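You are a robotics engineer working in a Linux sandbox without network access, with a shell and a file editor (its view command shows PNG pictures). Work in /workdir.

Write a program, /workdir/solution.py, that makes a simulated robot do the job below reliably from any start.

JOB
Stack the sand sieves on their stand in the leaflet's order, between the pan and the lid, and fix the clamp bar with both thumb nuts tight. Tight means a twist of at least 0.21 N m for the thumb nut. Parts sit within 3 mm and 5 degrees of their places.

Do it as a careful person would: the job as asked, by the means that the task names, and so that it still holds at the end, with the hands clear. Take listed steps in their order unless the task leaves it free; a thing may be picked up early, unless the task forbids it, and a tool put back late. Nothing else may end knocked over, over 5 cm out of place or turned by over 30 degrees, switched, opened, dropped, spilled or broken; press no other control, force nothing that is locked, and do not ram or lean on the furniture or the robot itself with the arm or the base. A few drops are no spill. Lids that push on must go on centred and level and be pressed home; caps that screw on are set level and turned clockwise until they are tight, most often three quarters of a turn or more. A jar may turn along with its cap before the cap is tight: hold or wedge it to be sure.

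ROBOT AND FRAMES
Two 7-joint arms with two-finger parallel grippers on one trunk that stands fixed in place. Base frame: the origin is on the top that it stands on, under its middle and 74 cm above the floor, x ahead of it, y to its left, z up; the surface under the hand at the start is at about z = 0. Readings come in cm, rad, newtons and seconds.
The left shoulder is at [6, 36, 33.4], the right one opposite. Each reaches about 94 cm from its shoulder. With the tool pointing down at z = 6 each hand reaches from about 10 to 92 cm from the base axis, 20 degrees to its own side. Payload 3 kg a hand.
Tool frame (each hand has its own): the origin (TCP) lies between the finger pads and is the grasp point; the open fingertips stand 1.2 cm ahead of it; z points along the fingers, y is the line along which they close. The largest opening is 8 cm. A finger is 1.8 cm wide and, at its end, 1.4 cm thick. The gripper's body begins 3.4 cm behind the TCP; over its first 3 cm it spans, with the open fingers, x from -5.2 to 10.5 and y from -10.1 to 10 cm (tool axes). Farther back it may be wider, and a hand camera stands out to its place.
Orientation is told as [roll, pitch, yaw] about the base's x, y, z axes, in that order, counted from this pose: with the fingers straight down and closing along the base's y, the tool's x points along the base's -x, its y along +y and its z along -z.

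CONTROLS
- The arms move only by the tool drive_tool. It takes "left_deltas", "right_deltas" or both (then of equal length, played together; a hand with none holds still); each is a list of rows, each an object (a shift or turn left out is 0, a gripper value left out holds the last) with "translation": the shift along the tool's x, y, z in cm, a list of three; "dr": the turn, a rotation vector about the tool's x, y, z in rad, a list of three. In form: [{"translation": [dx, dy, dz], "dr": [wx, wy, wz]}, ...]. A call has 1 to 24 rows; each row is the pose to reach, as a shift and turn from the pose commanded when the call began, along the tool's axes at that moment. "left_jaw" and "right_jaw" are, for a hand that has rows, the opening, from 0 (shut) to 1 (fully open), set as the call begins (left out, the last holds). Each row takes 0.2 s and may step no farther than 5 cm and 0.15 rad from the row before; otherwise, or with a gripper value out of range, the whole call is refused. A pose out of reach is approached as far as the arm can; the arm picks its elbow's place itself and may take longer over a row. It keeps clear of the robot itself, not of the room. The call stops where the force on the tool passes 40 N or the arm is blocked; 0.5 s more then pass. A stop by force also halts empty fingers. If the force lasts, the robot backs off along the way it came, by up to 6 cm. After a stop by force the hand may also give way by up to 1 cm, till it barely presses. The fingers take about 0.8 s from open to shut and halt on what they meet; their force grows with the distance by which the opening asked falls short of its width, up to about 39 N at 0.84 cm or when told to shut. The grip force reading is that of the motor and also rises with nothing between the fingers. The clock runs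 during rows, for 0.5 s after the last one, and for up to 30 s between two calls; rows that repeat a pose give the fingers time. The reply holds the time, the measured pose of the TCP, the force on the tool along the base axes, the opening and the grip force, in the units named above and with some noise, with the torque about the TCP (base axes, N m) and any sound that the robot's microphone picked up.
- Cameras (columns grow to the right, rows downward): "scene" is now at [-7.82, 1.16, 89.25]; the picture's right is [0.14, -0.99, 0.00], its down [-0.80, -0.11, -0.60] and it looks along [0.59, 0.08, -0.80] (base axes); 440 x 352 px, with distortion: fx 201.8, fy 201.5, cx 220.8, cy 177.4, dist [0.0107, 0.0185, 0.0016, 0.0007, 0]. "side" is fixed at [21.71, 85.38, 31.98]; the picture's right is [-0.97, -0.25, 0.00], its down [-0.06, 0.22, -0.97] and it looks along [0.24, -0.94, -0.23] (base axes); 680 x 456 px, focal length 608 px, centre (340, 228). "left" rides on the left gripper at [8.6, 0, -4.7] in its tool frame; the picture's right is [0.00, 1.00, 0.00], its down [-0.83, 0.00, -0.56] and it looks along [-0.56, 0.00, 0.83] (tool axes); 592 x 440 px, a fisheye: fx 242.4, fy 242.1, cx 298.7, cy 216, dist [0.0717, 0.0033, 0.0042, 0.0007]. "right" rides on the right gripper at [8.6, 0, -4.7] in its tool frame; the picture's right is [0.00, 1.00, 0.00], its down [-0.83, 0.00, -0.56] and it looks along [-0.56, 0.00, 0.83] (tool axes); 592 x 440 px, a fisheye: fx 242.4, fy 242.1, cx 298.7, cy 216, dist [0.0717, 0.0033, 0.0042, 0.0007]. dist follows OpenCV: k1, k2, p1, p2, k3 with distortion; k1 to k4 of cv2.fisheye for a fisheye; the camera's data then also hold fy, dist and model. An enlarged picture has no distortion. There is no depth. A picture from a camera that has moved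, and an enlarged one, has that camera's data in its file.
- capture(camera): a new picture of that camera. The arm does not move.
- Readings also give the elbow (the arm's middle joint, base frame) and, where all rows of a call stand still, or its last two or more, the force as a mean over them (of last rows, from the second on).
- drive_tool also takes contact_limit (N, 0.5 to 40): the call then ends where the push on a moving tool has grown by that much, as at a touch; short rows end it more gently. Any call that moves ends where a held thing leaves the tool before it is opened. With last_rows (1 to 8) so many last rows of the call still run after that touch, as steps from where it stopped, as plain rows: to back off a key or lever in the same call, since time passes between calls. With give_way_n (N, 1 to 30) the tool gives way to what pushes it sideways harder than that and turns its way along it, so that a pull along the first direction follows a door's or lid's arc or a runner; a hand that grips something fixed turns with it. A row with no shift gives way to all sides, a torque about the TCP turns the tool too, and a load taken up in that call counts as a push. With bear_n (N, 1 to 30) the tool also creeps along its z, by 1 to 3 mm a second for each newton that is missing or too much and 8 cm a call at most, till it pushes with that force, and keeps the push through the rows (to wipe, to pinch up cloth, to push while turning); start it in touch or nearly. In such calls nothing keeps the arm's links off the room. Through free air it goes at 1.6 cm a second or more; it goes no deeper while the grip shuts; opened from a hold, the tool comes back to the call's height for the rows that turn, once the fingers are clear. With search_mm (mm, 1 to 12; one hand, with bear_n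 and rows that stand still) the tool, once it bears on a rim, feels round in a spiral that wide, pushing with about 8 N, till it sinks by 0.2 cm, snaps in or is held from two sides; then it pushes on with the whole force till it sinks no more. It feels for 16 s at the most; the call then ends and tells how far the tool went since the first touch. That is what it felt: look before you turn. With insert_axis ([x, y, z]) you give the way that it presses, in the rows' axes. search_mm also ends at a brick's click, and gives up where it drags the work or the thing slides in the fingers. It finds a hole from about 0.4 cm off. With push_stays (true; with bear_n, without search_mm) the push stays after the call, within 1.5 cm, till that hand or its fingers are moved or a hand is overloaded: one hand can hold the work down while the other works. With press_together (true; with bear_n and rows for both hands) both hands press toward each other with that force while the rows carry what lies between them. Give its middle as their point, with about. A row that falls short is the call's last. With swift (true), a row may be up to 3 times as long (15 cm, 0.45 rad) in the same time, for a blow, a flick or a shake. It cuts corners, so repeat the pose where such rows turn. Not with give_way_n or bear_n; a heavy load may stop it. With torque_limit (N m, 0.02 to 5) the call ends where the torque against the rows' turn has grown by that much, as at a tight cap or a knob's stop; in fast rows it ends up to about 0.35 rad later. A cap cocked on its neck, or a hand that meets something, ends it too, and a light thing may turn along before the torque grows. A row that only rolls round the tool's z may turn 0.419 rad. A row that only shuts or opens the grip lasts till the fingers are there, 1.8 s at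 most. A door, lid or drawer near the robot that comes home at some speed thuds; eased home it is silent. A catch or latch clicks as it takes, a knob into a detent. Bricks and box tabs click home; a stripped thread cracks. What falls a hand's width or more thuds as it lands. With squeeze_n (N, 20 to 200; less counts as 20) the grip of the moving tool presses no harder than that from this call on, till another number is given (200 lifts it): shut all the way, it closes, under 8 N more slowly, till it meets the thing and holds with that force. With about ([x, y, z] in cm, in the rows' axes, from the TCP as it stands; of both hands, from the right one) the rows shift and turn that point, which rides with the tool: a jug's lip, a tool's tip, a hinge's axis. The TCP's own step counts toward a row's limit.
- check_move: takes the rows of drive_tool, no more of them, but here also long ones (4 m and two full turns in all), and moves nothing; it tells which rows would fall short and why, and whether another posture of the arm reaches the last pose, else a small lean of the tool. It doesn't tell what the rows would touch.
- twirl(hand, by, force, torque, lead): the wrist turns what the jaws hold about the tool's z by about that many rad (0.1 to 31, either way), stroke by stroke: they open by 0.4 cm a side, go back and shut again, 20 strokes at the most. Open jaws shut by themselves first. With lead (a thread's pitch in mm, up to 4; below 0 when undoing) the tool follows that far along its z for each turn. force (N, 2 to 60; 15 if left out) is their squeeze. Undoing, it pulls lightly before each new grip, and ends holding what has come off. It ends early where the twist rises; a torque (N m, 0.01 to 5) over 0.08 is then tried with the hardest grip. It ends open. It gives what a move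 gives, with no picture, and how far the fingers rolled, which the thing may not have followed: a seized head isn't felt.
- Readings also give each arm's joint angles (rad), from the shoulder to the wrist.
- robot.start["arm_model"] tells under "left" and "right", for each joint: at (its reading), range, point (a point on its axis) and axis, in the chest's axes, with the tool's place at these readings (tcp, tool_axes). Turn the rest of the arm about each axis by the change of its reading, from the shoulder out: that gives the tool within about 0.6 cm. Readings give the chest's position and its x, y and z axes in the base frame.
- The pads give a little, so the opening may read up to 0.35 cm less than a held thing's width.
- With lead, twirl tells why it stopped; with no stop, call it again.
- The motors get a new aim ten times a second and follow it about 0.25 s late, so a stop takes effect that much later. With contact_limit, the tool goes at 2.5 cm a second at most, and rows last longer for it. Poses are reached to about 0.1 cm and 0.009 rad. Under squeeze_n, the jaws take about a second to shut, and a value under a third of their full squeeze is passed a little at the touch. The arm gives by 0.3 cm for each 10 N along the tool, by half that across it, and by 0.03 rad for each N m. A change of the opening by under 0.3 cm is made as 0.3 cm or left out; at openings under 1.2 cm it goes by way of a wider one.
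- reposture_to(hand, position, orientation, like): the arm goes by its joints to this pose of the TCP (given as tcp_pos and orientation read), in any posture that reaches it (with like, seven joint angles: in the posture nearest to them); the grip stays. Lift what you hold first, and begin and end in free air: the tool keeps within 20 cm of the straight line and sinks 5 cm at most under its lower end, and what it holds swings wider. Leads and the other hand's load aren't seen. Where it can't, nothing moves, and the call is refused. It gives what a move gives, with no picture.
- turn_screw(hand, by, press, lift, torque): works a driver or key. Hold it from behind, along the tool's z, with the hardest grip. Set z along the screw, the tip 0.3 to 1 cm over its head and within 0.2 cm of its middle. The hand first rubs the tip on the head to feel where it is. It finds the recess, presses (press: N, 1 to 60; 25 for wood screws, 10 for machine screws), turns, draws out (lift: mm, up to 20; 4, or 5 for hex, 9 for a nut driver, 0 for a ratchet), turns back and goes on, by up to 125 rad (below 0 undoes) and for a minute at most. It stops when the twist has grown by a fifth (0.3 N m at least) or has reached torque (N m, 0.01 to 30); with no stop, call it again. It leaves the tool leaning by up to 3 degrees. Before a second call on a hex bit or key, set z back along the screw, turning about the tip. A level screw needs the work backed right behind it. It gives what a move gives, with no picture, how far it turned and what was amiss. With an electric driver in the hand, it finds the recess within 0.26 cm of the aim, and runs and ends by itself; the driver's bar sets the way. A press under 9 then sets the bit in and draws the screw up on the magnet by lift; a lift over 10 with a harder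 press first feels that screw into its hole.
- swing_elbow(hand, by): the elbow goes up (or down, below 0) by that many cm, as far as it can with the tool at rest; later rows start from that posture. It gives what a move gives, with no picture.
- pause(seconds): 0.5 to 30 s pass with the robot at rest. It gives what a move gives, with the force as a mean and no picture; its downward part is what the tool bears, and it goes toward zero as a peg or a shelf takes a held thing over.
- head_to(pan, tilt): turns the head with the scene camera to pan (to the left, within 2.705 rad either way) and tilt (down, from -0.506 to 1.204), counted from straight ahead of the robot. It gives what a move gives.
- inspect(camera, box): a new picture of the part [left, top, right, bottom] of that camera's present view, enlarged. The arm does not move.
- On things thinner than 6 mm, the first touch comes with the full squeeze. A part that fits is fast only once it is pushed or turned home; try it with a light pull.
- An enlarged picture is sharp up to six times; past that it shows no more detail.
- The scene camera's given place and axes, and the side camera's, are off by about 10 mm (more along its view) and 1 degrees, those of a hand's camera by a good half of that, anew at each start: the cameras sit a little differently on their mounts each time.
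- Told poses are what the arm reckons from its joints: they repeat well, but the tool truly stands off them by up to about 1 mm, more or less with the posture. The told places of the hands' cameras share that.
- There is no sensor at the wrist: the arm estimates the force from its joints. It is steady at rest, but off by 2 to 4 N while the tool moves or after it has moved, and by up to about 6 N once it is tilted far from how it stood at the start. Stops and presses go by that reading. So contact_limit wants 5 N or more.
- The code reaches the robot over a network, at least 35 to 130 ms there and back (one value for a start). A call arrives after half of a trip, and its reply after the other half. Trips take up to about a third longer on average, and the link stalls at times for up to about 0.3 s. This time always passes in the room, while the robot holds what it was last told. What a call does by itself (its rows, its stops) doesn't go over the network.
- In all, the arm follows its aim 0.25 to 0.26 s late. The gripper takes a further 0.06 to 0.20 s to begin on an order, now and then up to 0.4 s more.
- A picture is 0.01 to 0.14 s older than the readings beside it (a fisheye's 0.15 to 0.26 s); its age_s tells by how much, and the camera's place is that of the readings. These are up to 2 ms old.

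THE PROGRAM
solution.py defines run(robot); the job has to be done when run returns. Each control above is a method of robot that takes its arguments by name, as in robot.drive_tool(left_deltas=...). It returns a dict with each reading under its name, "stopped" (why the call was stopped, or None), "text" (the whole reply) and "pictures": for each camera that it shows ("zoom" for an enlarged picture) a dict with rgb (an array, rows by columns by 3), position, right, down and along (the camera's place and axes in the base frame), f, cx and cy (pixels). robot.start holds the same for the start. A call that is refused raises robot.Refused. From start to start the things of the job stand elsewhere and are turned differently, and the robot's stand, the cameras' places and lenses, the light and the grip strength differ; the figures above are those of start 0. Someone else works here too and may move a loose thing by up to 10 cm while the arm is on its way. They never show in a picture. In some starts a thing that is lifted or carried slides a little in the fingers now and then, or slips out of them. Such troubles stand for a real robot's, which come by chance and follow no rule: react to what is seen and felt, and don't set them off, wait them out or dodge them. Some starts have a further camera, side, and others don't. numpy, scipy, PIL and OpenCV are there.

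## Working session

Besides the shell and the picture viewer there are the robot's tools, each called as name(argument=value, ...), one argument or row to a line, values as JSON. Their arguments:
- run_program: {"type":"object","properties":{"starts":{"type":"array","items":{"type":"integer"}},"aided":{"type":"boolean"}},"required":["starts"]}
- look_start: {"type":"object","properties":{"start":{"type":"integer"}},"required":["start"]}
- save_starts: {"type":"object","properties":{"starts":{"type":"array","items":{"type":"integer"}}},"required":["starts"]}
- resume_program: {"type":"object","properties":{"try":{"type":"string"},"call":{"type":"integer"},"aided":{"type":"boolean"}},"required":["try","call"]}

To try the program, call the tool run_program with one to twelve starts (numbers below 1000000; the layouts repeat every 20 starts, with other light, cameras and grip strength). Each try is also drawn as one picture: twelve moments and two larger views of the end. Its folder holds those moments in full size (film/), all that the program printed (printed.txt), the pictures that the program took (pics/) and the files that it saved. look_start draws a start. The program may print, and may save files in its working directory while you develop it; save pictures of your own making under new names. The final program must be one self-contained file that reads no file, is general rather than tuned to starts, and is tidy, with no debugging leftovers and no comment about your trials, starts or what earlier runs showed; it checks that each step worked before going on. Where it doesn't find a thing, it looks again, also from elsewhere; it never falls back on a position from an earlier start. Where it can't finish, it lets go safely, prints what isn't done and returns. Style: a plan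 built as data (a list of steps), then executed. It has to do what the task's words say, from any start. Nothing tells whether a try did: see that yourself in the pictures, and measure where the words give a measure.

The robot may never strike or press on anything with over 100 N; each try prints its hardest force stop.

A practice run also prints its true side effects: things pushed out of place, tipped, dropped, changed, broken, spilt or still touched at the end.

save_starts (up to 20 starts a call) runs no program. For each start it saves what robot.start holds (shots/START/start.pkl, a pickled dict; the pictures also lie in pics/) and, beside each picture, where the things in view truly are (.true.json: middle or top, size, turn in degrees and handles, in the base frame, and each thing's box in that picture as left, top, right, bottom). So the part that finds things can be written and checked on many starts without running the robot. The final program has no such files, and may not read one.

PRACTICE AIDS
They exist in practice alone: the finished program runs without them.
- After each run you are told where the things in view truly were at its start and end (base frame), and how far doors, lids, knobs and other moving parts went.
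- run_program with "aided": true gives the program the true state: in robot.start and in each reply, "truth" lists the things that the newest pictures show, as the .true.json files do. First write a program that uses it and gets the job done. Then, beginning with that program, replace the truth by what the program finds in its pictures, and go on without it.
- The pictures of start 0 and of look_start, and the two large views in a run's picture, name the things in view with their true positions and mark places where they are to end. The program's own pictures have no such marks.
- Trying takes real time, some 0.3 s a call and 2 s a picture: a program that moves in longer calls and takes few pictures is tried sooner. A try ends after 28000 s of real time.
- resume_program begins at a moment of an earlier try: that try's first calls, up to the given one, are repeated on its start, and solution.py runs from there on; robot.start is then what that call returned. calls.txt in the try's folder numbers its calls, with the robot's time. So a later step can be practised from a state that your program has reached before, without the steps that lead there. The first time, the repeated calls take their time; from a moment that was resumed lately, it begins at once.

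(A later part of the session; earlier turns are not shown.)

```bash
cd /workdir && wc -l src/*.py && cat src/f_job.py
```

```text
    98 src/a_base.py
   132 src/b_kit.py
   479 src/c_vision.py
   206 src/d_motion.py
   170 src/e_arm.py
   791 src/f_job.py
    51 src/g_plan.py
  1927 total
# ---------------------------------------------------------------- the job

TRAVEL_FLOOR = 3.8
WALL_MARGIN = 2.5               # a wall may stand at any edge of the table
HOVER = 24.0
JAW_ROOM = 1.8
PASSING_ANGLES = np.radians([-28.5, 28.5, 151.5, 208.5])    # off the rods' line, at which a hand fits between them
CALIBRATION_VIEWS = [(-100, 0, 0, 24), (-10, 12, 0, 30), (0, -2, 12, 27),    # heading, nearer, aside and height
                     (10, 0, 0, 33), (90, 0, 0, 24), (180, 0, 0, 24)]
LOOKOUTS = [(37, 28, 180), (36, 22, 0), (38, 4, 180), (40, 45, 180), (46, 30, 90)]    # ahead, aside and heading
LEANS = np.radians([-12, 40])   # the least and the most at which a hand clears the table
DODGING_LEANS = np.radians([-20, -12, 25, 40])      # keep the wrist off the stand
DRAG = 5.0
UPSIDE_DOWN = np.radians(145)   # a part that swivels more in one hand is passed to the other
MEETING_PLACES = list(product((32, 42, 52), (-24, -12, 0, 12, 24), (44, 52)))
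PALM = [*product((-4.4, 0, 5, 9.7), (-3, 0, 3), [-4.2]), *product((-2.2, 2.2), (-9, -6, 6, 9), [-4.2])]
PALM_FLOOR = 2.2                # keeps it off the boards
SEATED, SEATED_TILT = 0.2, np.radians(4.5)
PLAY = 0.05                     # of a part in the rim below it
LEAD_IN = 0.42                  # how far a nut sinks onto its stud before the thread begins
STARTING_ROLL = 2.0
TORQUES = (0.35, 0.28, 0.24)    # N m; the next one is asked for where the pads slip on a seated nut


def righting_angles(place):
    """Headings and leans at which to grip a tumbled part, each with a cost by how far from upright that leaves it."""
    up = place[:3, 2]
    for heading in np.arctan2(up[1], up[0]) + np.radians(np.arange(0, 360, 15)):
        askew, tilt = abs(np.cross(bearing(heading), up)[2]), np.arctan2(up @ bearing(heading), up[2])
        for lean in {*np.clip([0, -tilt, wrap(np.pi - tilt)], *LEANS), *DODGING_LEANS} if askew < 0.2 else ():
            swivel = wrap(tilt + lean)
            rest = np.pi + 0.5 - abs(swivel) if abs(swivel) > UPSIDE_DOWN else abs(swivel - np.clip(swivel, *LEANS))
            yield heading, lean, 3 * rest + 4 * askew + 0.3 * abs(lean)


def cheapest(options, failure):
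    """Of options that each begin with their cost, the rest of the best one."""
    best = min(options, key=lambda option: option[0], default=[np.inf])
    if not np.isfinite(best[0]):
        raise NoRoute(failure)
    return best[1:]


class Job:
    def __init__(self, robot):
        self.robot = robot
        self.mishaps = (Trouble, robot.Refused, ValueError)         # the last from a fit with nothing to go by
        self.left, self.right = self.arms = [Arm(robot, side) for side in ("left", "right")]
        left, right = (View(robot.start["pictures"][arm.side]) for arm in self.arms)
        self.room = Room(right=WALL_MARGIN - table_reach(right, bearing(-np.pi / 2), 50),
                         left=table_reach(left, bearing(np.pi / 2), 50) - WALL_MARGIN,
                         front=min(table_reach(view, bearing(0), 62) for view in (left, right)) - WALL_MARGIN)
        self.parkings = {arm: self.plan_parking(arm) for arm in self.arms}
        self.random = np.random.default_rng(0)
        self.wanted = [PAN, *SIEVES.values(), LID, BAR, NUT, NUT]   # the first is the one in work
        self.stack = []
        self.loose = []
        self.stud_sides = (1, -1)
        self.homes = []                                             # parts as they lay when first picked up
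        self.handled = set()                                        # kinds of parts that may lie in any attitude

    # ---- getting about

    def other(self, arm):
        return self.right if arm is self.left else self.left

    def busy_arm(self):
        return min(self.right, self.left, key=lambda arm: (arm.held is None, arm.parked))

    def plan_parking(self, arm):
        place = downward((36, np.clip(46 * arm.sign, self.room.right + 17, self.room.left - 17), 50), np.pi)
        return plan_posture(arm.chain, self.room, arm.joints, [place])[0], place

    def plan_way(self, arm, way, load=None):
        """The posture in which to begin a way, and its cost, with the other arm parked."""
        other = self.other(arm)
        room = replace(self.room, other_arm=other.chain.spheres(self.parkings[other][0]))
        return plan_posture(arm.chain, room, arm.joints, way, arm.load() if load is None else load)

    def back_out(self, arm):
        while arm.way_out:
            arm.glide(arm.way_out[-1], None)
            arm.way_out.pop()

    def swing_to(self, arm, joints, target):
        self.back_out(arm)
        other = self.other(arm)
        room = replace(self.room, other_arm=other.chain.spheres(other.joints, other.load()))
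        for _ in range(3):
            route = plan_route(arm.chain, room, arm.joints, joints, arm.load(), self.random)
            if route:
                with suppress(NoRoute):
                    for via in route[:-1]:
                        arm.swing(via)
                    return arm.swing(joints, target)
        arm.chain.shunned.append(joints)
        raise NoRoute(f"the {arm.side} arm found no clear route to {target[:3, 3].round(1)}")

    def park(self, arm):
        if not arm.parked:
            self.swing_to(arm, *self.parkings[arm])
            arm.parked = True

    def travel(self, arm, joints, target):
        self.park(self.other(arm))
        self.swing_to(arm, joints, target)

    def visit(self, arm, target):
        """Takes the hand to a pose in free air; tells whether it got there."""
        joints, cost = self.plan_way(arm, [target])
        try:
            if np.isfinite(cost):
                self.travel(arm, joints, target)
        except NoRoute:
            return False
        return np.isfinite(cost)

    def clear_hands(self):
        for arm in self.arms:
            self.back_out(arm)
            if arm.aim[2, 3] < self.room.floor + 8:
                arm.glide(at_height(arm.aim, self.room.floor + 8), None)
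        for arm in self.arms:
            self.park(arm)

    # ---- finding things

    def stack_top(self):
        return STAND_TOP + sum(kind.rise for kind in self.stack)

    def nut_seat(self, number):
        return self.room.stand @ pose([self.stud_sides[number] * ROD_OFFSET, 0, self.stack_top() + NUT.rise])

    def seat(self):
        """Where the part in work is to sit."""
        if self.wanted[0] is NUT:
            return self.nut_seat(2 - self.wanted.count(NUT))
        return at_height(self.room.stand, self.stack_top() + self.wanted[0].rise)

    def search_stand(self):
        arm, known, stack_top = self.busy_arm(), self.room.stand, self.stack and self.stack_top()
        places = [] if known is None else [known @ downward((0, 3 * side, 30), side * np.pi / 2) for side in (-1, 1)]
        places += [downward((x, y * arm.sign, 33), np.radians(heading)) for x, y, heading in
                   [(38, 4, 180), (36, 0, 0), *LOOKOUTS]]
        for place in places:
            if self.visit(arm, place):
                stand, agreement = find_stand(arm.look(), carry(place, [-3, 0, 0]), 24, stack_top)
                if agreement > 0.4:
                    stand, agreement = find_stand(arm.look(carry(stand, 2 * UP), 9), stand[:2, 3], 3, stack_top)
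                if agreement > 0.6:
                    yaw = yaw_of(stand) if known is None else yaw_of(known) + wrap(yaw_of(stand) - yaw_of(known), np.pi)
                    self.room.stand, self.room.floor = level([*stand[:2, 3], 0], yaw), TRAVEL_FLOOR
                    return
        raise Trouble("the stand is nowhere to be seen")

    def sight_stand(self, arm):
        """Views of the stand's foot and studs by the camera as told, in the form that calibrate takes."""
        view = arm.look(carry(self.room.stand, 2 * UP), 7.5).remount(np.zeros(6))
        stand, agreement = find_stand(view, self.room.stand[:2, 3], 3)
        seen = [(view, STAND_EDGES, stand)]
        for side in (-1, 1) if agreement > 0.6 else ():
            guess = carry(stand, [side * ROD_OFFSET, 0, STUD_TOP])
            view = arm.look(guess, 1.5).remount(np.zeros(6))
            stud = find_stud(view, guess)
            if stud is not None:
                edges = STUD_EDGES + [side * ROD_OFFSET, 0, STUD_TOP, 0, 0, 0, 0, 0]
                seen.append((view, edges, shifted(stand, stud - guess)))
        return seen if agreement > 0.6 else None

    def calibrate_camera(self, side):
        """Finds how a hand's camera sits, from views of the stand all round and from aside."""
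        arm = getattr(self, side)
        middle = self.room.stand[:3, 3]
        inward = np.arctan2(*(arm.chain.shoulder - middle)[1::-1])
        places = [downward(middle + turn(UP * inward) @ [nearer, -aside * arm.sign, z],
                           inward + np.radians(heading) * arm.sign)
                  for heading, nearer, aside, z in CALIBRATION_VIEWS]
        sightings = [seen for seen in (self.sight_stand(arm) for place in places if self.visit(arm, place)) if seen]
        mount, stand, agreement = calibrate(sightings)
        if agreement < 0.6:
            raise Trouble(f"the {arm.side} camera's views of the stand do not agree")
        arm.mount, self.room.stand = mount, at_height(stand, 0)
        self.stud_sides = (1, -1) if carry(np.linalg.inv(stand), self.right.chain.shoulder)[0] > 0 else (-1, 1)

    def study_leaflet(self):
        arm = self.right
        for y in (-6, -22, 10):
            facing = downward((40, y, 36), np.pi) @ pose(axes=turn([0, -0.6, 0]))
            if self.visit(arm, facing):
                leaflet, score = find_leaflet(arm.look())
                drawings = on_leaflet(leaflet, *np.transpose(LEAFLET_SIEVE_CELLS))
                order = read_leaflet(arm.look(drawings, 4), leaflet) if score > 0.25 else None
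                if order:
                    self.room.leaflet, self.wanted[1:1 + len(order)] = leaflet, [SIEVES[colour] for colour in order]
                    return
        raise Trouble("the leaflet could not be read")

    def may_lie_at(self, place):
        behind, aside, _ = carry(np.linalg.inv(self.room.leaflet), place[:3, 3])
        return apart(place, self.room.stand) > 4 and (behind < 0 or abs(aside) > LEAFLET_HALF)

    def look_closely(self, arm, part, margin=1.5):
        """Measures a part anew; tells whether it still lies about where it was."""
        kind, posts = part.kind, [*arm.posts(), *rod_posts(self.room.stand)]
        if part.tumbled and kind is not BAR:
            view = arm.look(part.waist(), kind.radius + 2)
            place = polish_tumbled([*part.views, view], kind, part.pose, posts)[0]
            part.pose, share, _ = fit_tumbled([view], kind, place, posts)
            return share > 0.3
        view = arm.look(part.outline(), kind.radius + margin)
        guess = overturned(part.pose, BAR_THICKNESS) if part.tumbled else part.pose
        place = find_part(view, kind, guess, margin, posts)
        if place is None:
            return False
        if kind is BAR:
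            part.tumbled = shows_pad(view, place)
            place = overturned(place, BAR_THICKNESS) if part.tumbled else place
        elif kind in SIEVES.values():
            heading, seen = label_heading(view, place)
            yaw = heading - np.pi / 2 if seen or not part.label_seen else yaw_of(part.pose)
            place, part.label_seen = place @ level((0, 0, 0), yaw - yaw_of(place)), seen or part.label_seen
        part.pose = place
        return True

    def missing(self, kind):
        return sum(part.kind is kind for part in self.loose) < self.wanted.count(kind)

    def is_new(self, part):
        """Whether a part is still missing, and is not one of its colour that has been noted already."""
        return self.missing(part.kind) and all(other.distance_to(part.waist()) > 1.5
                                               for other in self.loose if other.kind.colour == part.kind.colour)

    def survey(self, arm, whole):
        """Notes the missing parts that a view shows lying level. Round parts that may be tumbled need a second view."""
        middle, half = carry(arm.tool, [-3, 0, 0])[:2], min(26, arm.tool[2, 3] + 6)
        layers = [(kind, kind.lying_top) for kind in dict.fromkeys(self.wanted) if kind not in self.handled - {BAR}]
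        for kind, z in layers + [(BAR, 1.5)] * (BAR in self.handled):
            for guess in candidates(whole, kind, middle, half, z, 8) if self.missing(kind) else ():
                part = Part(kind, guess)
                if (self.missing(kind) and self.may_lie_at(guess) and looks_like(whole, kind, guess, 0.15)
                        and self.look_closely(arm, part) and self.is_new(part)):
                    self.loose.append(part)

    def second_view(self, arm, part, first):
        """A view of a part from well aside of a first one, and from where the rods don't hide it; or None."""
        def merit(place):
            camera = place @ pose([8.6, 0, 0])
            return (min(apart(camera, first.camera), 12) + min(apart(camera, self.room.stand), 15)
                    - apart(place, part.pose) / 4)

        over = at_height(part.pose, max(HOVER, part.pose[2, 3] + 14))[:3, 3]
        places = [downward(over + aside * bearing(heading), heading)
                  for aside, heading in product((0, 10), np.radians(np.arange(0, 360, 45)))]
        if any(self.visit(arm, place) for place in sorted(places, key=merit, reverse=True)):
            return arm.look(part.waist(), part.kind.radius + 2.5)
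        return None

    def survey_tumbled(self, arm, guesses, floor):
        """Notes those of the guessed parts, in whatever attitude, that two views show lying on a floor."""
        posts = rod_posts(self.room.stand)
        for part, view in [(part, arm.look(part.waist(), part.kind.radius + 2.5)) for part in guesses]:
            part.pose = find_tumbled([view], part.kind, part.pose, 2, posts) if self.is_new(part) else None
            second = part.pose is not None and self.is_new(part) and self.second_view(arm, part, view)
            part.pose = find_tumbled([view, second], part.kind, part.pose, 2, posts) if second else None
            if part.pose is not None and floor - 0.7 < part.lowest() < floor + 4.5:
                part.tumbled, part.views = tilt_of(part.pose) > SEATED_TILT, (view, second)
                self.loose.append(part)

    def search_part(self, kind):
        """Looks for a part from one place after another, beginning on the side where its board lies."""
        first = self.left if kind in SIEVES.values() else self.right
        for (x, y, heading), arm in product(LOOKOUTS, (first, self.other(first))):
            if self.visit(arm, downward((x, y * arm.sign, 28), np.radians(heading) * arm.sign)):
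                whole = arm.look()
< truncated lines 284-504 >
...          options.append((cost + effort + apart(tool, arm.tool) / 40, joints, way))
        joints, way = cheapest(options, f"there is no place to set the {part.kind.name} down")
        self.follow(arm, joints, way)
        arm.way_out.append(arm.aim)
        if not arm.drive(shifted(way[-1], UP), contact_limit=10):
            arm.drive(shifted(way[-1], -0.4 * UP), step=0.4, contact_limit=7)
        self.release(arm)
        self.back_out(arm)
        if tilt_of(part.pose) < 0.3:
            self.loose.append(Part(part.kind, level(part.pose[:3, 3], yaw_of(part.pose))))

    def hand_over(self, giver):
        """Turns an upside-down part over in the air and has the other hand take it from above."""
        taker, kind, options = self.other(giver), giver.held.kind, []
        for place, heading in product(MEETING_PLACES, np.radians(np.arange(0, 360, 45))):
            offer = level(place, heading) @ np.linalg.inv(giver.held.in_hand)
            offering, cost = self.plan_way(giver, [offer])
            for side in (-1, 1) if np.isfinite(cost) else ():
                towards = side * offer[:3, 0 if kind is BAR else 1]
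                part = Part(kind, level(place, np.arctan2(towards[1], towards[0])))
                grasp = self.grasp_of(part, downward(place, yaw_of(part.pose)))
                way, room = [shifted(grasp, 7 * UP), grasp], replace(self.room, other_arm=giver.chain.spheres(offering))
                taking, effort = plan_posture(taker.chain, room, taker.joints, way)
                options.append((cost + effort, offering, offer, taking, way[0], part))
        offering, offer, taking, above, part = cheapest(options, f"the hands can't meet to pass the {kind.name}")
        self.travel(giver, offering, offer)
        taker.set_jaws(kind.grip_width + JAW_ROOM, 1)
        self.swing_to(taker, taking, above)
        if not self.look_closely(taker, part):
            raise Trouble(f"the {kind.name} is not seen upright in the {giver.side} hand")
        twist = wrap(yaw_of(part.pose) - yaw_of(above), np.pi) * (kind is BAR)
        self.grip(taker, part, self.grasp_of(part, nudged(above, [0, 0, 0, 0, 0, twist])))
        self.release(giver)
        self.back_out(taker)

    def fetch(self, kind):
        """Has a hand hold a part of this kind upright, and gives that arm. A tumbled part is righted first."""
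        for _ in range(5):
            arm = self.busy_arm() if self.busy_arm().held else self.pick_up(kind)
            if abs(swivel_of(arm.held.in_hand)) > UPSIDE_DOWN:
                self.hand_over(arm)
            elif arm.holds_squarely() and np.isfinite(self.seating_cost(arm, self.seat(), kind)):
                return arm
            else:
                self.put_back(arm)
        raise Trouble(f"the {kind.name} does not come to lie upright")

    # ---- setting down on the stand

    def look_at_held(self, arm, view=None):
        """Measures how the part sits in the fingers."""
        part = arm.held
        part.pose = arm.tool @ part.in_hand
        view = view or arm.look(part.outline(), part.kind.radius + 0.8)
        place = find_held(view, part.kind, arm.tool, part.in_hand, arm.posts()) if arm.grips(part) else None
        if place is None:
            raise Trouble(f"the {part.kind.name} is not seen in the fingers")
        part.pose, part.in_hand = place, np.linalg.inv(arm.tool) @ place

    def look_at_stand(self, arm):
        guess = self.room.stand
        view = arm.look(carry(guess, 2 * UP), 7.5)
        stack = [(*guess[:2, 3], PAN.radius + 0.1, 0, self.stack_top())] if self.stack else []
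        stand, agreement = fit_stand(view, guess, stack, 0, WIDE_REACHES)
        if agreement < 0.5:
            raise Trouble("the stand is not where it was")
        self.room.stand = stand

    def look_at_studs(self, arm, sides):
        """Measures the stand anew by these studs, from either side of the held part, which would hide them."""
        over, guesses = arm.aim, carry(self.room.stand, [[side * ROD_OFFSET, 0, STUD_TOP] for side in sides])
        sightings = [[] for _ in sides]
        for aside in (over @ pose([0, y, 0]) for y in (-6.5, 6.5)):
            if arm.can_drive(aside):
                arm.glide(aside, None)
                for guess, seen in zip(guesses, sightings):
                    view = arm.look(guess, 1.5)
                    stud = find_stud(view, guess)
                    seen += [] if stud is None else [(view.camera[:3, 3], stud)]
        arm.glide(over, None)
        if not all(sightings):
            raise Trouble("a stud is not where it was")
        studs = np.array([crossing(seen, STUD_TOP) for seen in sightings])
        twist = angle_about(UP, guesses[1] - guesses[0], studs[1] - studs[0]) if len(sides) > 1 else 0
        self.room.stand = nudged(self.room.stand, [*(studs - guesses).mean(0)[:2], 0, 0, 0, twist])

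    def hover(self, arm, seat, kind):
        """Brings the hand over a seat, with a sieve's labels facing as the leaflet shows them where it can."""
        options = []
        for way in self.ways_to_seat(seat, kind):
            joints, cost = self.plan_way(arm, way)
            if np.isfinite(cost):
                if kind is NUT:
                    cost += 3 * max(0, STARTING_ROLL + 0.3 - arm.chain.roll_room(joints))
                elif arm.held.label_seen:
                    cost += 2 * abs(wrap(yaw_of(way[-1] @ arm.held.in_hand) - yaw_of(seat), np.pi))
                options.append((cost, joints, way[0]))
        self.travel(arm, *cheapest(options, f"the {arm.side} hand can't get over the {kind.name}'s place"))

    def misfit(self, arm, seat):
        """The held part's offset from its seat."""
        return (arm.tool @ arm.held.in_hand - seat)[:3, 3]

    def aligned(self, arm, seat, lift):
        """The aim that puts the held part level and so far over the seat, allowing for how the arm lags its aim."""
        place = arm.tool @ arm.held.in_hand
        twist = np.cross(place[:3, 2], UP)
        if arm.held.kind is BAR:
            twist += UP * wrap(yaw_of(seat) - yaw_of(place), np.pi)
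        shift = seat[:3, 3] + UP * lift - turn(twist) @ (place - arm.tool)[:3, 3] - arm.tool[:3, 3]
        return nudged(arm.aim, np.r_[shift, twist])

    def take_back(self, arm, reason):
        name = arm.held.kind.name
        self.put_back(arm)
        raise Trouble(f"the {name} {reason}")

    def check_grip(self, arm, view=None):
        """Looks at the held part, and takes it back if the hand would have to lean too far to set it level."""
        self.look_at_held(arm, view)
        kind, swivel = arm.held.kind, abs(swivel_of(arm.held.in_hand))
        depth = max(STUD_TOP - self.seat()[2, 3], 2.5)
        if swivel > (0.04 if kind is NUT else max(0.4 / depth, 0.035)):
            self.take_back(arm, f"swivelled in the fingers by {np.degrees(swivel):.0f} degrees")

    def bring(self):
        """Has a hand hold the part in work level over its seat."""
        kind = self.wanted[0]
        arm = self.fetch(kind)
        self.hover(arm, self.seat(), kind)
        if kind is BAR or kind is NUT:
            self.look_at_studs(arm, self.stud_sides if kind is BAR else [self.stud_sides[-self.wanted.count(NUT)]])
        else:
            self.look_at_stand(arm)
        self.check_grip(arm)
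        arm.glide(self.aligned(arm, self.seat(), self.misfit(arm, self.seat())[2]), None)
        arm.way_out.append(arm.aim)
        return arm

    def sight_seat(self, arm):
        """Lowers the held part, and measures it and the rim that is to take it in one view."""
        seat, part = self.seat(), arm.held
        arm.glide(self.aligned(arm, seat, 4))
        view = arm.look([seat[:3, 3] + 4 * UP, seat[:3, 3] - part.kind.rise * UP], 3.8)
        self.check_grip(arm, view)
        top = part.pose[2, 3]
        hidden = hiding([*arm.posts(), *rod_posts(self.room.stand), (*part.pose[:2, 3], 2.85, top - 2.8, top)])
        edges, fine_edges, tint, place = RING, RING, GREY, at_height(seat, 0)
        if self.stack:
            below, place = self.stack[-1], at_height(seat, self.stack_top())
            edges, fine_edges, tint = below.edges, below.fine_edges, below.tint
        spread = np.array([0.3, 0.3, 0.02, 0, 0, 0])
        place = fit(view, edges, tint, place, spread, WIDE_REACHES, hidden)[0]
        place, agreement = fit(view, fine_edges, tint, place, spread, FINE_REACHES, hidden)
        offset = (place - seat)[:3, 3] * [1, 1, 0]
        distance = np.linalg.norm(offset)
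        return shifted(seat, offset * (1 - PLAY / distance)) if agreement > 0.35 and PLAY < distance < 0.6 else seat

    def lower_onto(self, arm, seat, lift):
        """Lines the held part up so far over the seat and lowers it, feeling for the way in if it is caught."""
        for more in (0.9, 0.5, 0.2, 0):
            arm.glide(self.aligned(arm, seat, lift + more))
        arm.drive(shifted(arm.aim, -UP * (self.misfit(arm, seat)[2] + 0.4)), step=0.2, contact_limit=7)
        if self.misfit(arm, seat)[2] > SEATED:
            self.look_at_held(arm)
        if self.misfit(arm, seat)[2] > SEATED:
            arm.press(9, search_mm=4)
        if not arm.grips(arm.held):
            raise Trouble(f"the {arm.held.kind.name} left the fingers")
        if self.misfit(arm, seat)[2] > SEATED:
            self.take_back(arm, "did not go down onto its seat")

    def let_go(self, arm):
        """Opens the fingers, lifts them off the part and notes where it lies."""
        part = self.release(arm)
        arm.glide(shifted(arm.aim, UP * min(5, arm.way_out[-1][2, 3] - arm.aim[2, 3])))
        if not self.look_closely(arm, part, 1.0):
            raise Trouble(f"the {part.kind.name} is not seen where it was set down")
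        self.loose.append(part)

    def lies_at(self, seat, within):
        return next((part for part in self.loose
                     if part.kind is self.wanted[0] and np.linalg.norm((part.pose - seat)[:3, 3]) < within), None)

    def seated_part(self):
        """The part in work, if it has been seen sitting square on its seat."""
        part = self.lies_at(self.seat(), 1)
        square = part and np.abs((part.pose - self.seat())[:3, 3]).max() < 0.3 and tilt_of(part.pose) < SEATED_TILT
        return part if square else None

    def stack_next(self):
        """Sets the next part on the stack, unless it sits there already."""
        kind = self.wanted[0]
        if not self.seated_part():
            arm = self.bring()
            if kind is BAR:
                self.lower_onto(arm, self.seat(), 2.7)
            else:
                self.lower_onto(arm, self.sight_seat(arm), 0.85)
            if np.linalg.norm(self.misfit(arm, self.seat())[:2]) > 0.15:
                arm.drive(self.aligned(arm, self.seat(), self.misfit(arm, self.seat())[2]), step=0.1, contact_limit=8)
            self.let_go(arm)
        part = self.seated_part()
        if not part:
            raise Trouble(f"the {kind.name} does not sit square on the stand")
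        self.loose.remove(part)
        self.stack.append(self.wanted.pop(0))

    # ---- the thumb nuts

    def start_nut(self):
        """Sets a nut on the next stud and turns it onto the thread."""
        arm = self.bring()
        self.lower_onto(arm, at_height(self.seat(), STUD_TOP + NUT.rise - LEAD_IN), LEAD_IN + 0.3)
        nut, arm.held = arm.held, None
        try:
            arm.press(6, STARTING_ROLL, about=[nut.in_hand[0, 3], 0, 0])
        finally:
            nut.pose = arm.tool @ nut.in_hand
            arm.set_jaws(NUT.grip_width + 1.3)
        return nut

    def centre_on_nut(self, arm, seat, guess):
        """Puts the open fingers round the nut on a stud and gives its pose."""
        nut = Part(NUT, guess)
        if not self.look_closely(arm, nut, 1.2) or apart(nut.pose, seat) > 1.5:
            raise Trouble("no nut is seen on the stud")
        upright = downward(nut.pose[:3, 3], yaw_of(arm.aim))
        if arm.tool[2, 3] > nut.pose[2, 3] + 1:
            arm.glide(at_height(upright, arm.aim[2, 3]))
            arm.way_out.append(arm.aim)
            arm.glide(upright)
            return self.centre_on_nut(arm, seat, nut.pose)
        for _ in range(3):
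            if np.linalg.norm((nut.pose - arm.tool)[:3, 3]) > 0.05:
                arm.glide(nudged(arm.aim, np.r_[(nut.pose - arm.tool)[:3, 3], np.cross(arm.tool[:3, 2], -UP)]))
        arm.way_out = [at_height(arm.aim, HOVER)]
        return nut.pose

    def tighten(self, number, nut=None):
        """Turns the nut on a stud until it lies on the bar and takes the torque."""
        seat, arm = self.nut_seat(number), self.busy_arm()
        if apart(arm.tool, seat) > 1.5 or not arm.way_out:
            arm = min(self.arms, key=lambda arm: self.seating_cost(arm, seat, NUT))
            self.hover(arm, seat, NUT)
            arm.set_jaws(NUT.grip_width + 1.3, 1)
        guess, tight, torques = nut.pose if nut else seat, False, list(TORQUES)
        for _ in range(9):
            high = (self.centre_on_nut(arm, seat, guess) - seat)[2, 3]
            if tight and high < SEATED:
                return self.back_out(arm)
            tight = arm.twirl(2 * np.pi * max(high, 0) / THREAD_PITCH + 4, torques[0])
            guess = level(arm.tool[:3, 3])
            if high < SEATED and len(torques) > 1:
                torques.pop(0)
        raise Trouble("the nut does not come tight on the bar")

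    def screw_on_next(self):
        nut = self.lies_at(self.seat(), 1.5)
        if nut:
            self.loose.remove(nut)
        self.tighten(2 - self.wanted.count(NUT), nut or self.start_nut())
        self.wanted.pop(0)

    # ---- troubles

    def recover(self):
        """Frees the hands after a trouble and looks anew at the stand, and on it for the part in work."""
        for arm in self.arms:
            arm.wait(1.0)
            if not arm.parked:
                arm.chain.shunned.append(arm.joints)
            if arm.held and not arm.grips(arm.held):
                arm.held = None
            self.back_out(arm)
        if self.room.stand is not None:
            self.loose.clear()
            self.search_stand()
            if self.wanted and not self.busy_arm().held:
                part = Part(self.wanted[0], shifted(self.seat(), 0.3 * UP))
                if self.look_closely(self.busy_arm(), part, 2.0):
                    self.loose.append(part)
                elif part.kind in self.handled - {BAR, NUT}:
                    floor = self.seat()[2, 3] - part.kind.height()
                    self.survey_tumbled(self.busy_arm(), [replace(part, pose=shifted(part.pose, UP))], floor)

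    def give_up(self):
        """Sets down what is held and takes the hands clear."""
        for arm in 3 * self.arms:
            with suppress(*self.mishaps):
                arm.wait()
                if arm.held and arm.grips(arm.held):
                    self.put_back(arm)
        with suppress(*self.mishaps):
            self.clear_hands()
```

```bash
cd /workdir && cat src/g_plan.py && cat dev/build.sh && diff -r src dev/src_b10
```

```text
# ---------------------------------------------------------------- the plan

ATTEMPTS = 7


@dataclass
class Step:
    goal: str
    action: object
    arguments: tuple = ()


PLAN = [
    Step("get the hands out of the way", Job.clear_hands),
    Step("read the leaflet", Job.study_leaflet),
    Step("find the stand", Job.search_stand),
    Step("calibrate the left hand's camera", Job.calibrate_camera, ("left",)),
    Step("calibrate the right hand's camera", Job.calibrate_camera, ("right",)),
    Step("set the pan on the stand", Job.stack_next),
    *[Step(f"stack the leaflet's sieve no. {number + 1}", Job.stack_next) for number in range(len(SIEVES))],
    Step("put on the lid", Job.stack_next),
    Step("lay the clamp bar over the studs", Job.stack_next),
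    Step("screw on the first thumb nut", Job.screw_on_next),
    Step("see where the stand is now", Job.search_stand),
    Step("screw on the second thumb nut", Job.screw_on_next),
    Step("make sure that the first thumb nut is still tight", Job.tighten, (0,)),
    Step("take the hands clear", Job.clear_hands),
]


def carry_out(job, step):
    """Does a step, with a fresh look after each trouble; tells whether it worked."""
    for attempt in range(ATTEMPTS):
        try:
            if attempt:
                job.recover()
            step.action(job, *step.arguments)
            return True
        except job.mishaps as trouble:
            print(f"Trouble in '{step.goal}': {trouble}")
    return False


def run(robot):
    job = Job(robot)
    for done, step in enumerate(PLAN):
        if not carry_out(job, step):
            job.give_up()
            print("Not done: " + "; ".join(step.goal for step in PLAN[done:]))
            return
    print("The sieves are stacked and clamped.")
#!/bin/bash
cd /workdir; cat src/*.py "$@" > solution.py; python3 -m py_compile solution.py && wc -l solution.py
diff -r src/c_vision.py dev/src_b10/c_vision.py
261c261
<         slides = product(np.linspace(-0.6, 0.6, 5), np.linspace(0, 1.8, 7), (-0.15, 0, 0.15))
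---
>         slides = product((-0.6, -0.3, 0, 0.3, 0.6), (0, 0.3, 0.6, 0.9), (-0.15, 0, 0.15))
```

```bash
cd /workdir && sed -n 280,510p src/f_job.py
```

```text
                if any(part.kind is kind for part in self.loose):
                    return
        self.handled.add(kind)
        raise Trouble(f"the {kind.name} is nowhere to be seen")

    # ---- picking up

    def ways_to_seat(self, seat, kind):
        """The tool's ways down to where a part is to sit."""
        angles = {BAR: (0, np.pi), NUT: np.radians(np.arange(0, 360, 30))}.get(kind, PASSING_ANGLES)
        ends = [downward(seat[:3, 3] - UP * kind.grip_depth, yaw_of(seat) + angle) for angle in angles]
        rolls = np.linspace(0, STARTING_ROLL, 4) if kind is NUT else [0]
        return [[at_height(end, HOVER), *[end @ level((0, 0, 0), roll) for roll in rolls]] for end in ends]

    def grasp_of(self, part, tool):
        """The pose, turned like that tool, for gripping an upright part at its top or a tumbled one by its waist.

        The bar is gripped in its middle or at an end, whichever is nearest to the tool.
        """
        axes = tool[:3, :3]
        if part.kind is BAR:
            along = carry(np.linalg.inv(part.pose), tool[:3, 3])[0]
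            part = replace(part, pose=part.pose @ pose([BAR_END_GRIP * round(along / BAR_END_GRIP), 0, 0]))
        if not part.tumbled:
            return pose(part.pose[:3, 3] - UP * part.kind.grip_depth, axes)
        floor = max(part.lowest(), self.stack_top() * self.room.on_stand(part.pose))
        tips = part.waist()[2] + 1.2 * axes[2, 2] - 0.9 * abs(axes[2, 0])
        return pose(part.waist() - axes[:, 2] * max(0.55, (tips - floor - 0.3) / axes[2, 2]), axes)

    def room_for(self, points, part):
        """How far the points keep from the stand's foot and from the other loose parts; 3 cm at most."""
        posts = [(point, other.kind.radius, point[2])
                 for other in self.loose if other is not part for point in other.outline()]
        posts += [(point, 2, STAND_TOP) for point in carry(self.room.stand, STAND_BORDER)]
        return min(3, *[gap_to_post(points, *post).min() for post in posts])

    def ways_down(self, arm, part, grasp, shut=False):
        """Ways down to a grasp on the table, each with a cost; none where the hand has no room."""
        fingers = [] if shut else [(0, side * (part.width() + JAW_ROOM + 1.6) / 2, 0) for side in (-1, 1)]
        room = self.room_for(carry(grasp, [*PALM, *fingers]), part)
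        outward, cost = (grasp[:3, 3] - arm.chain.shoulder) * [1, 1, 0], 0.2 * (3 - room)
        high, low, lowest = (at_height(grasp, z + max(0, grasp[2, 3] - 3.6)) for z in (10.5, 7.7, 6.3))
        if room < 1.2 or carry(grasp, PALM)[:, 2].min() < PALM_FLOOR:
            return []
        if np.linalg.norm(outward) < 21.5:
            return [([shifted(low, 22.5 * unit(outward) - outward), lowest, grasp], cost)]
        return [([high, grasp], cost), ([low, grasp], cost + 0.2)]

    def ways_to_grasp(self, arm, part):
        """Ways down to a loose part, each with a cost."""
        kind, yaw = part.kind, yaw_of(part.pose)
        if self.room.on_stand(part.pose):
            seat = level(part.pose[:3, 3], yaw if kind is BAR else yaw_of(self.room.stand))
            grasps = [self.grasp_of(part, way[0]) for way in self.ways_to_seat(seat, kind)]
            return [([at_height(grasp, HOVER), grasp], 3 * abs(grasp[:3, 1] @ part.pose[:3, 2])) for grasp in grasps]
        spots = [(0, 0)]        # how far behind its middle, and at what cost
        if kind is BAR:
            angles = [(yaw, 0, 0), (yaw + np.pi, 0, 0)]
            spots = [(BAR_END_GRIP, 5)] + ([] if part.tumbled else spots)
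        elif part.tumbled:
            angles = righting_angles(part.pose)
        else:
            labelled, headings = kind in SIEVES.values(), np.radians(np.arange(0, 360, 20))
            angles = [(yaw + angle, 0, 0) for angle in PASSING_ANGLES if labelled]
            angles += [(heading, 0, 1.5 * labelled) for heading in headings]
            headings = [*headings, *(yaw_of(self.room.stand) + np.arange(4) * np.pi / 2)]
            angles += [(heading, lean, 5 + abs(lean)) for heading, lean in product(headings, DODGING_LEANS)]
        tools = [(downward(part.pose[:3, 3] - behind * bearing(heading), heading, lean), cost + more)
                 for (heading, lean, cost), (behind, more) in product(angles, spots)]
        return [(way, cost + more) for tool, cost in tools
                for way, more in self.ways_down(arm, part, self.grasp_of(part, tool))]

    def seating_cost(self, arm, seat, kind):
        return min(self.plan_way(arm, way, kind.spheres())[1] for way in self.ways_to_seat(seat, kind))

    def best_way(self, ways, load, failure):
        """Of ways given as (cost, arm, part, way), the arm, part, first posture and way that serve best."""
        options = [(np.inf,)]
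        for cost, arm, part, way in sorted(ways, key=lambda option: option[0]):
            if cost < min(option[0] for option in options):
                joints, effort = self.plan_way(arm, way, load)
                options.append((cost + effort, arm, part, joints, way))
        return cheapest(options, failure)

    def plan_grasp(self, kind):
        """The best way to fetch a part of this kind for its seat."""
        ways = []
        for arm in self.arms:
            seating = self.seating_cost(arm, self.seat(), kind)
            for part in [part for part in self.loose if part.kind is kind]:
                stretch = max(0, np.linalg.norm((part.pose[:3, 3] - arm.chain.shoulder)[:2]) - 45) / 20
                ways += [(seating + stretch + cost, arm, part, way) for way, cost in self.ways_to_grasp(arm, part)]
        return self.best_way(ways, kind.spheres(), f"no hand can take the {kind.name} from where it lies to its place")

    def drags(self, part):
        """Free shifts of a part along the table; the cheapest lead away from the stand and the other parts' boards."""
        middle, others = part.waist() * [1, 1, 0], [other for other in self.homes + self.loose if other is not part]
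        for drag in [DRAG * bearing(yaw_of(self.room.stand) + angle) for angle in np.radians(np.arange(0, 360, 45))]:
            if self.room_for(middle + drag / 2, part) > min(self.room_for(middle, part), part.kind.radius) - 0.3:
                off_boards = min([12, *[other.distance_to(middle + drag) for other in others]])
                off_stand = min(16, apart(pose(middle + drag), self.room.stand))
                yield drag, self.random.uniform(0, 2) - off_boards / 2 - off_stand / 4

    def plan_drag(self, part):
        """The best way to set the fingertips on a part and draw it to where there is more room."""
        ways, drags, touch = [], list(self.drags(part)), [*part.waist()[:2], part.heights()[1] - 0.6]
        for arm, heading, lean in product(self.arms, np.radians(np.arange(0, 360, 15)), DODGING_LEANS):
            tool = downward(touch, heading, lean) @ pose(-1.2 * UP)
            for (way, cost), (drag, more) in product(self.ways_down(arm, part, tool, True)[:1], drags):
                if self.ways_down(arm, part, shifted(tool, drag), True):
                    ways.append((cost + more + abs(lean), arm, part, [*way, shifted(tool, drag)]))
        return self.best_way(ways, (), f"no hand can get at the {part.kind.name}")

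    def drag_out(self, part):
        """Draws a part that no hand can grip a little way along the table."""
        arm, _, joints, (*way, end) = self.plan_drag(part)
        arm.set_jaws(0)
        self.follow(arm, joints, way)
        self.handled.add(part.kind)
        self.loose.remove(part)
        try:
            if arm.drive(way[-1], step=1, contact_limit=7):
                arm.drive(shifted(arm.aim, -0.25 * UP))
            arm.drive(shifted(arm.aim, (end - way[-1])[:3, 3]), step=0.5, contact_limit=15)
        finally:
            arm.way_out.append(at_height(arm.aim, way[-2][2, 3]))
        self.back_out(arm)

    def follow(self, arm, joints, way):
        """Takes the hand along a way, up to its last pose but one."""
        self.travel(arm, joints, way[0])
        for before, above in zip(way, way[1:-1]):
            arm.way_out.append(before)
            arm.glide(above, None)

    def reach_over(self, kind):
        """Brings a hand over a part of this kind and gives the arm, the part and the pose of the grasp."""
        for attempt in range(6):
            if not any(part.kind is kind for part in self.loose):
                self.search_part(kind)
            try:
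                arm, part, joints, way = self.plan_grasp(kind)
            except NoRoute:
                self.drag_out(next(part for part in self.loose if part.kind is kind))
                continue
            self.follow(arm, joints, way)
            arm.set_jaws(part.width() + JAW_ROOM, 1)
            planned = part.pose
            if not self.look_closely(arm, part):
                self.loose.clear()
                continue
            turns_along = kind is BAR or attempt < 3 and not (part.tumbled or self.room.on_stand(planned))
            twist = wrap(yaw_of(part.pose) - yaw_of(planned), np.pi) * turns_along
            slope = np.cross(UP, part.pose[:3, 2]) * part.pose[2, 2] * (kind is BAR)
            grasp = self.grasp_of(part, nudged(way[-1], np.r_[0, 0, 0, UP * twist + slope]))
            if apart(part.pose, planned) < 1.0 and abs(twist) < 0.2:
                if arm.can_drive(grasp):
                    return arm, part, grasp
                arm.chain.shunned.append(arm.joints)
        raise Trouble(f"no hand got over the {kind.name}")

    def grip(self, arm, part, grasp):
        """Lowers the open fingers round a part and shuts them."""
        kind, above = part.kind, at_height(grasp, arm.aim[2, 3])
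        arm.glide(above, None)
        arm.way_out.append(above)
        touched = arm.drive(grasp, contact_limit=10)
        lowest = arm.tool[2, 3] + 0.2 if touched else 0
        if lowest > grasp[2, 3] + 0.8:
            raise Trouble(f"the hand met something on its way down to the {kind.name}")
        if touched:
            arm.glide(at_height(grasp, lowest), None)
        if not self.look_closely(arm, part, 0.8) or apart(self.grasp_of(part, grasp), grasp) > 0.7:
            raise Trouble(f"the {kind.name} is not between the fingers")
        grasp = self.grasp_of(part, grasp)
        arm.glide(shifted(arm.aim, (at_height(grasp, max(grasp[2, 3], lowest)) - arm.tool)[:3, 3]))
        self.handled.add(kind)
        arm.set_jaws(0, 5)
        if not arm.grips(part):
            shut_to = arm.opening
            arm.set_jaws(part.width() + JAW_ROOM)
            raise Trouble(f"the fingers shut to {shut_to} cm on the {kind.name}")
        inside = np.linalg.inv(arm.tool) @ part.pose
        yaw = yaw_of(FINGERS_DOWN @ inside[:3, :3])
        yaw -= wrap(yaw, np.pi) if kind is BAR else 0
        axes = turn([0, -swivel_of(inside), 0]) @ FINGERS_DOWN @ turn(UP * yaw)
        arm.held, part.in_hand = part, pose(inside[:3, 3] * [1, 0, 1], axes)

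    def pick_up(self, kind):
        arm, part, grasp = self.reach_over(kind)
        self.grip(arm, part, grasp)
        self.loose.remove(part)
        if arm.holds_squarely() and all(home.kind is not kind for home in self.homes):
            self.homes.append(replace(part))
        self.back_out(arm)
        return arm

    def release(self, arm):
        part, arm.held = arm.held, None
        part.pose = arm.tool @ part.in_hand
        arm.set_jaws(part.width() + 1.2)
        return part

    def put_back(self, arm):
        """Sets the held part down where one like it has lain, as upright as the hand can lean."""
        self.back_out(arm)
        part, options = arm.held, []
        for home in [home for home in self.homes if (home.kind is BAR) == (part.kind is BAR)]:
            taken = any(other.distance_to(home.waist()) < other.kind.radius + part.kind.radius for other in self.loose)
            for angle in () if taken else np.radians(np.arange(0, 360, 180 if part.kind is BAR else 20)):
                tool = downward((0, 0, 0), yaw_of(home.pose) + angle, np.clip(swivel_of(part.in_hand), *LEANS))
                part.pose = tool @ part.in_hand
                tool = shifted(tool, [*(home.waist() - part.waist())[:2], home.lowest() - part.lowest()])
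                for way, cost in self.ways_down(arm, part, tool):
                    joints, effort = self.plan_way(arm, way)
                    options.append((cost + effort + apart(tool, arm.tool) / 40, joints, way))
        joints, way = cheapest(options, f"there is no place to set the {part.kind.name} down")
        self.follow(arm, joints, way)
        arm.way_out.append(arm.aim)
        if not arm.drive(shifted(way[-1], UP), contact_limit=10):
            arm.drive(shifted(way[-1], -0.4 * UP), step=0.4, contact_limit=7)
        self.release(arm)
        self.back_out(arm)
        if tilt_of(part.pose) < 0.3:
            self.loose.append(Part(part.kind, level(part.pose[:3, 3], yaw_of(part.pose))))

    def hand_over(self, giver):
        """Turns an upside-down part over in the air and has the other hand take it from above."""
        taker, kind, options = self.other(giver), giver.held.kind, []
        for place, heading in product(MEETING_PLACES, np.radians(np.arange(0, 360, 45))):
            offer = level(place, heading) @ np.linalg.inv(giver.held.in_hand)
```

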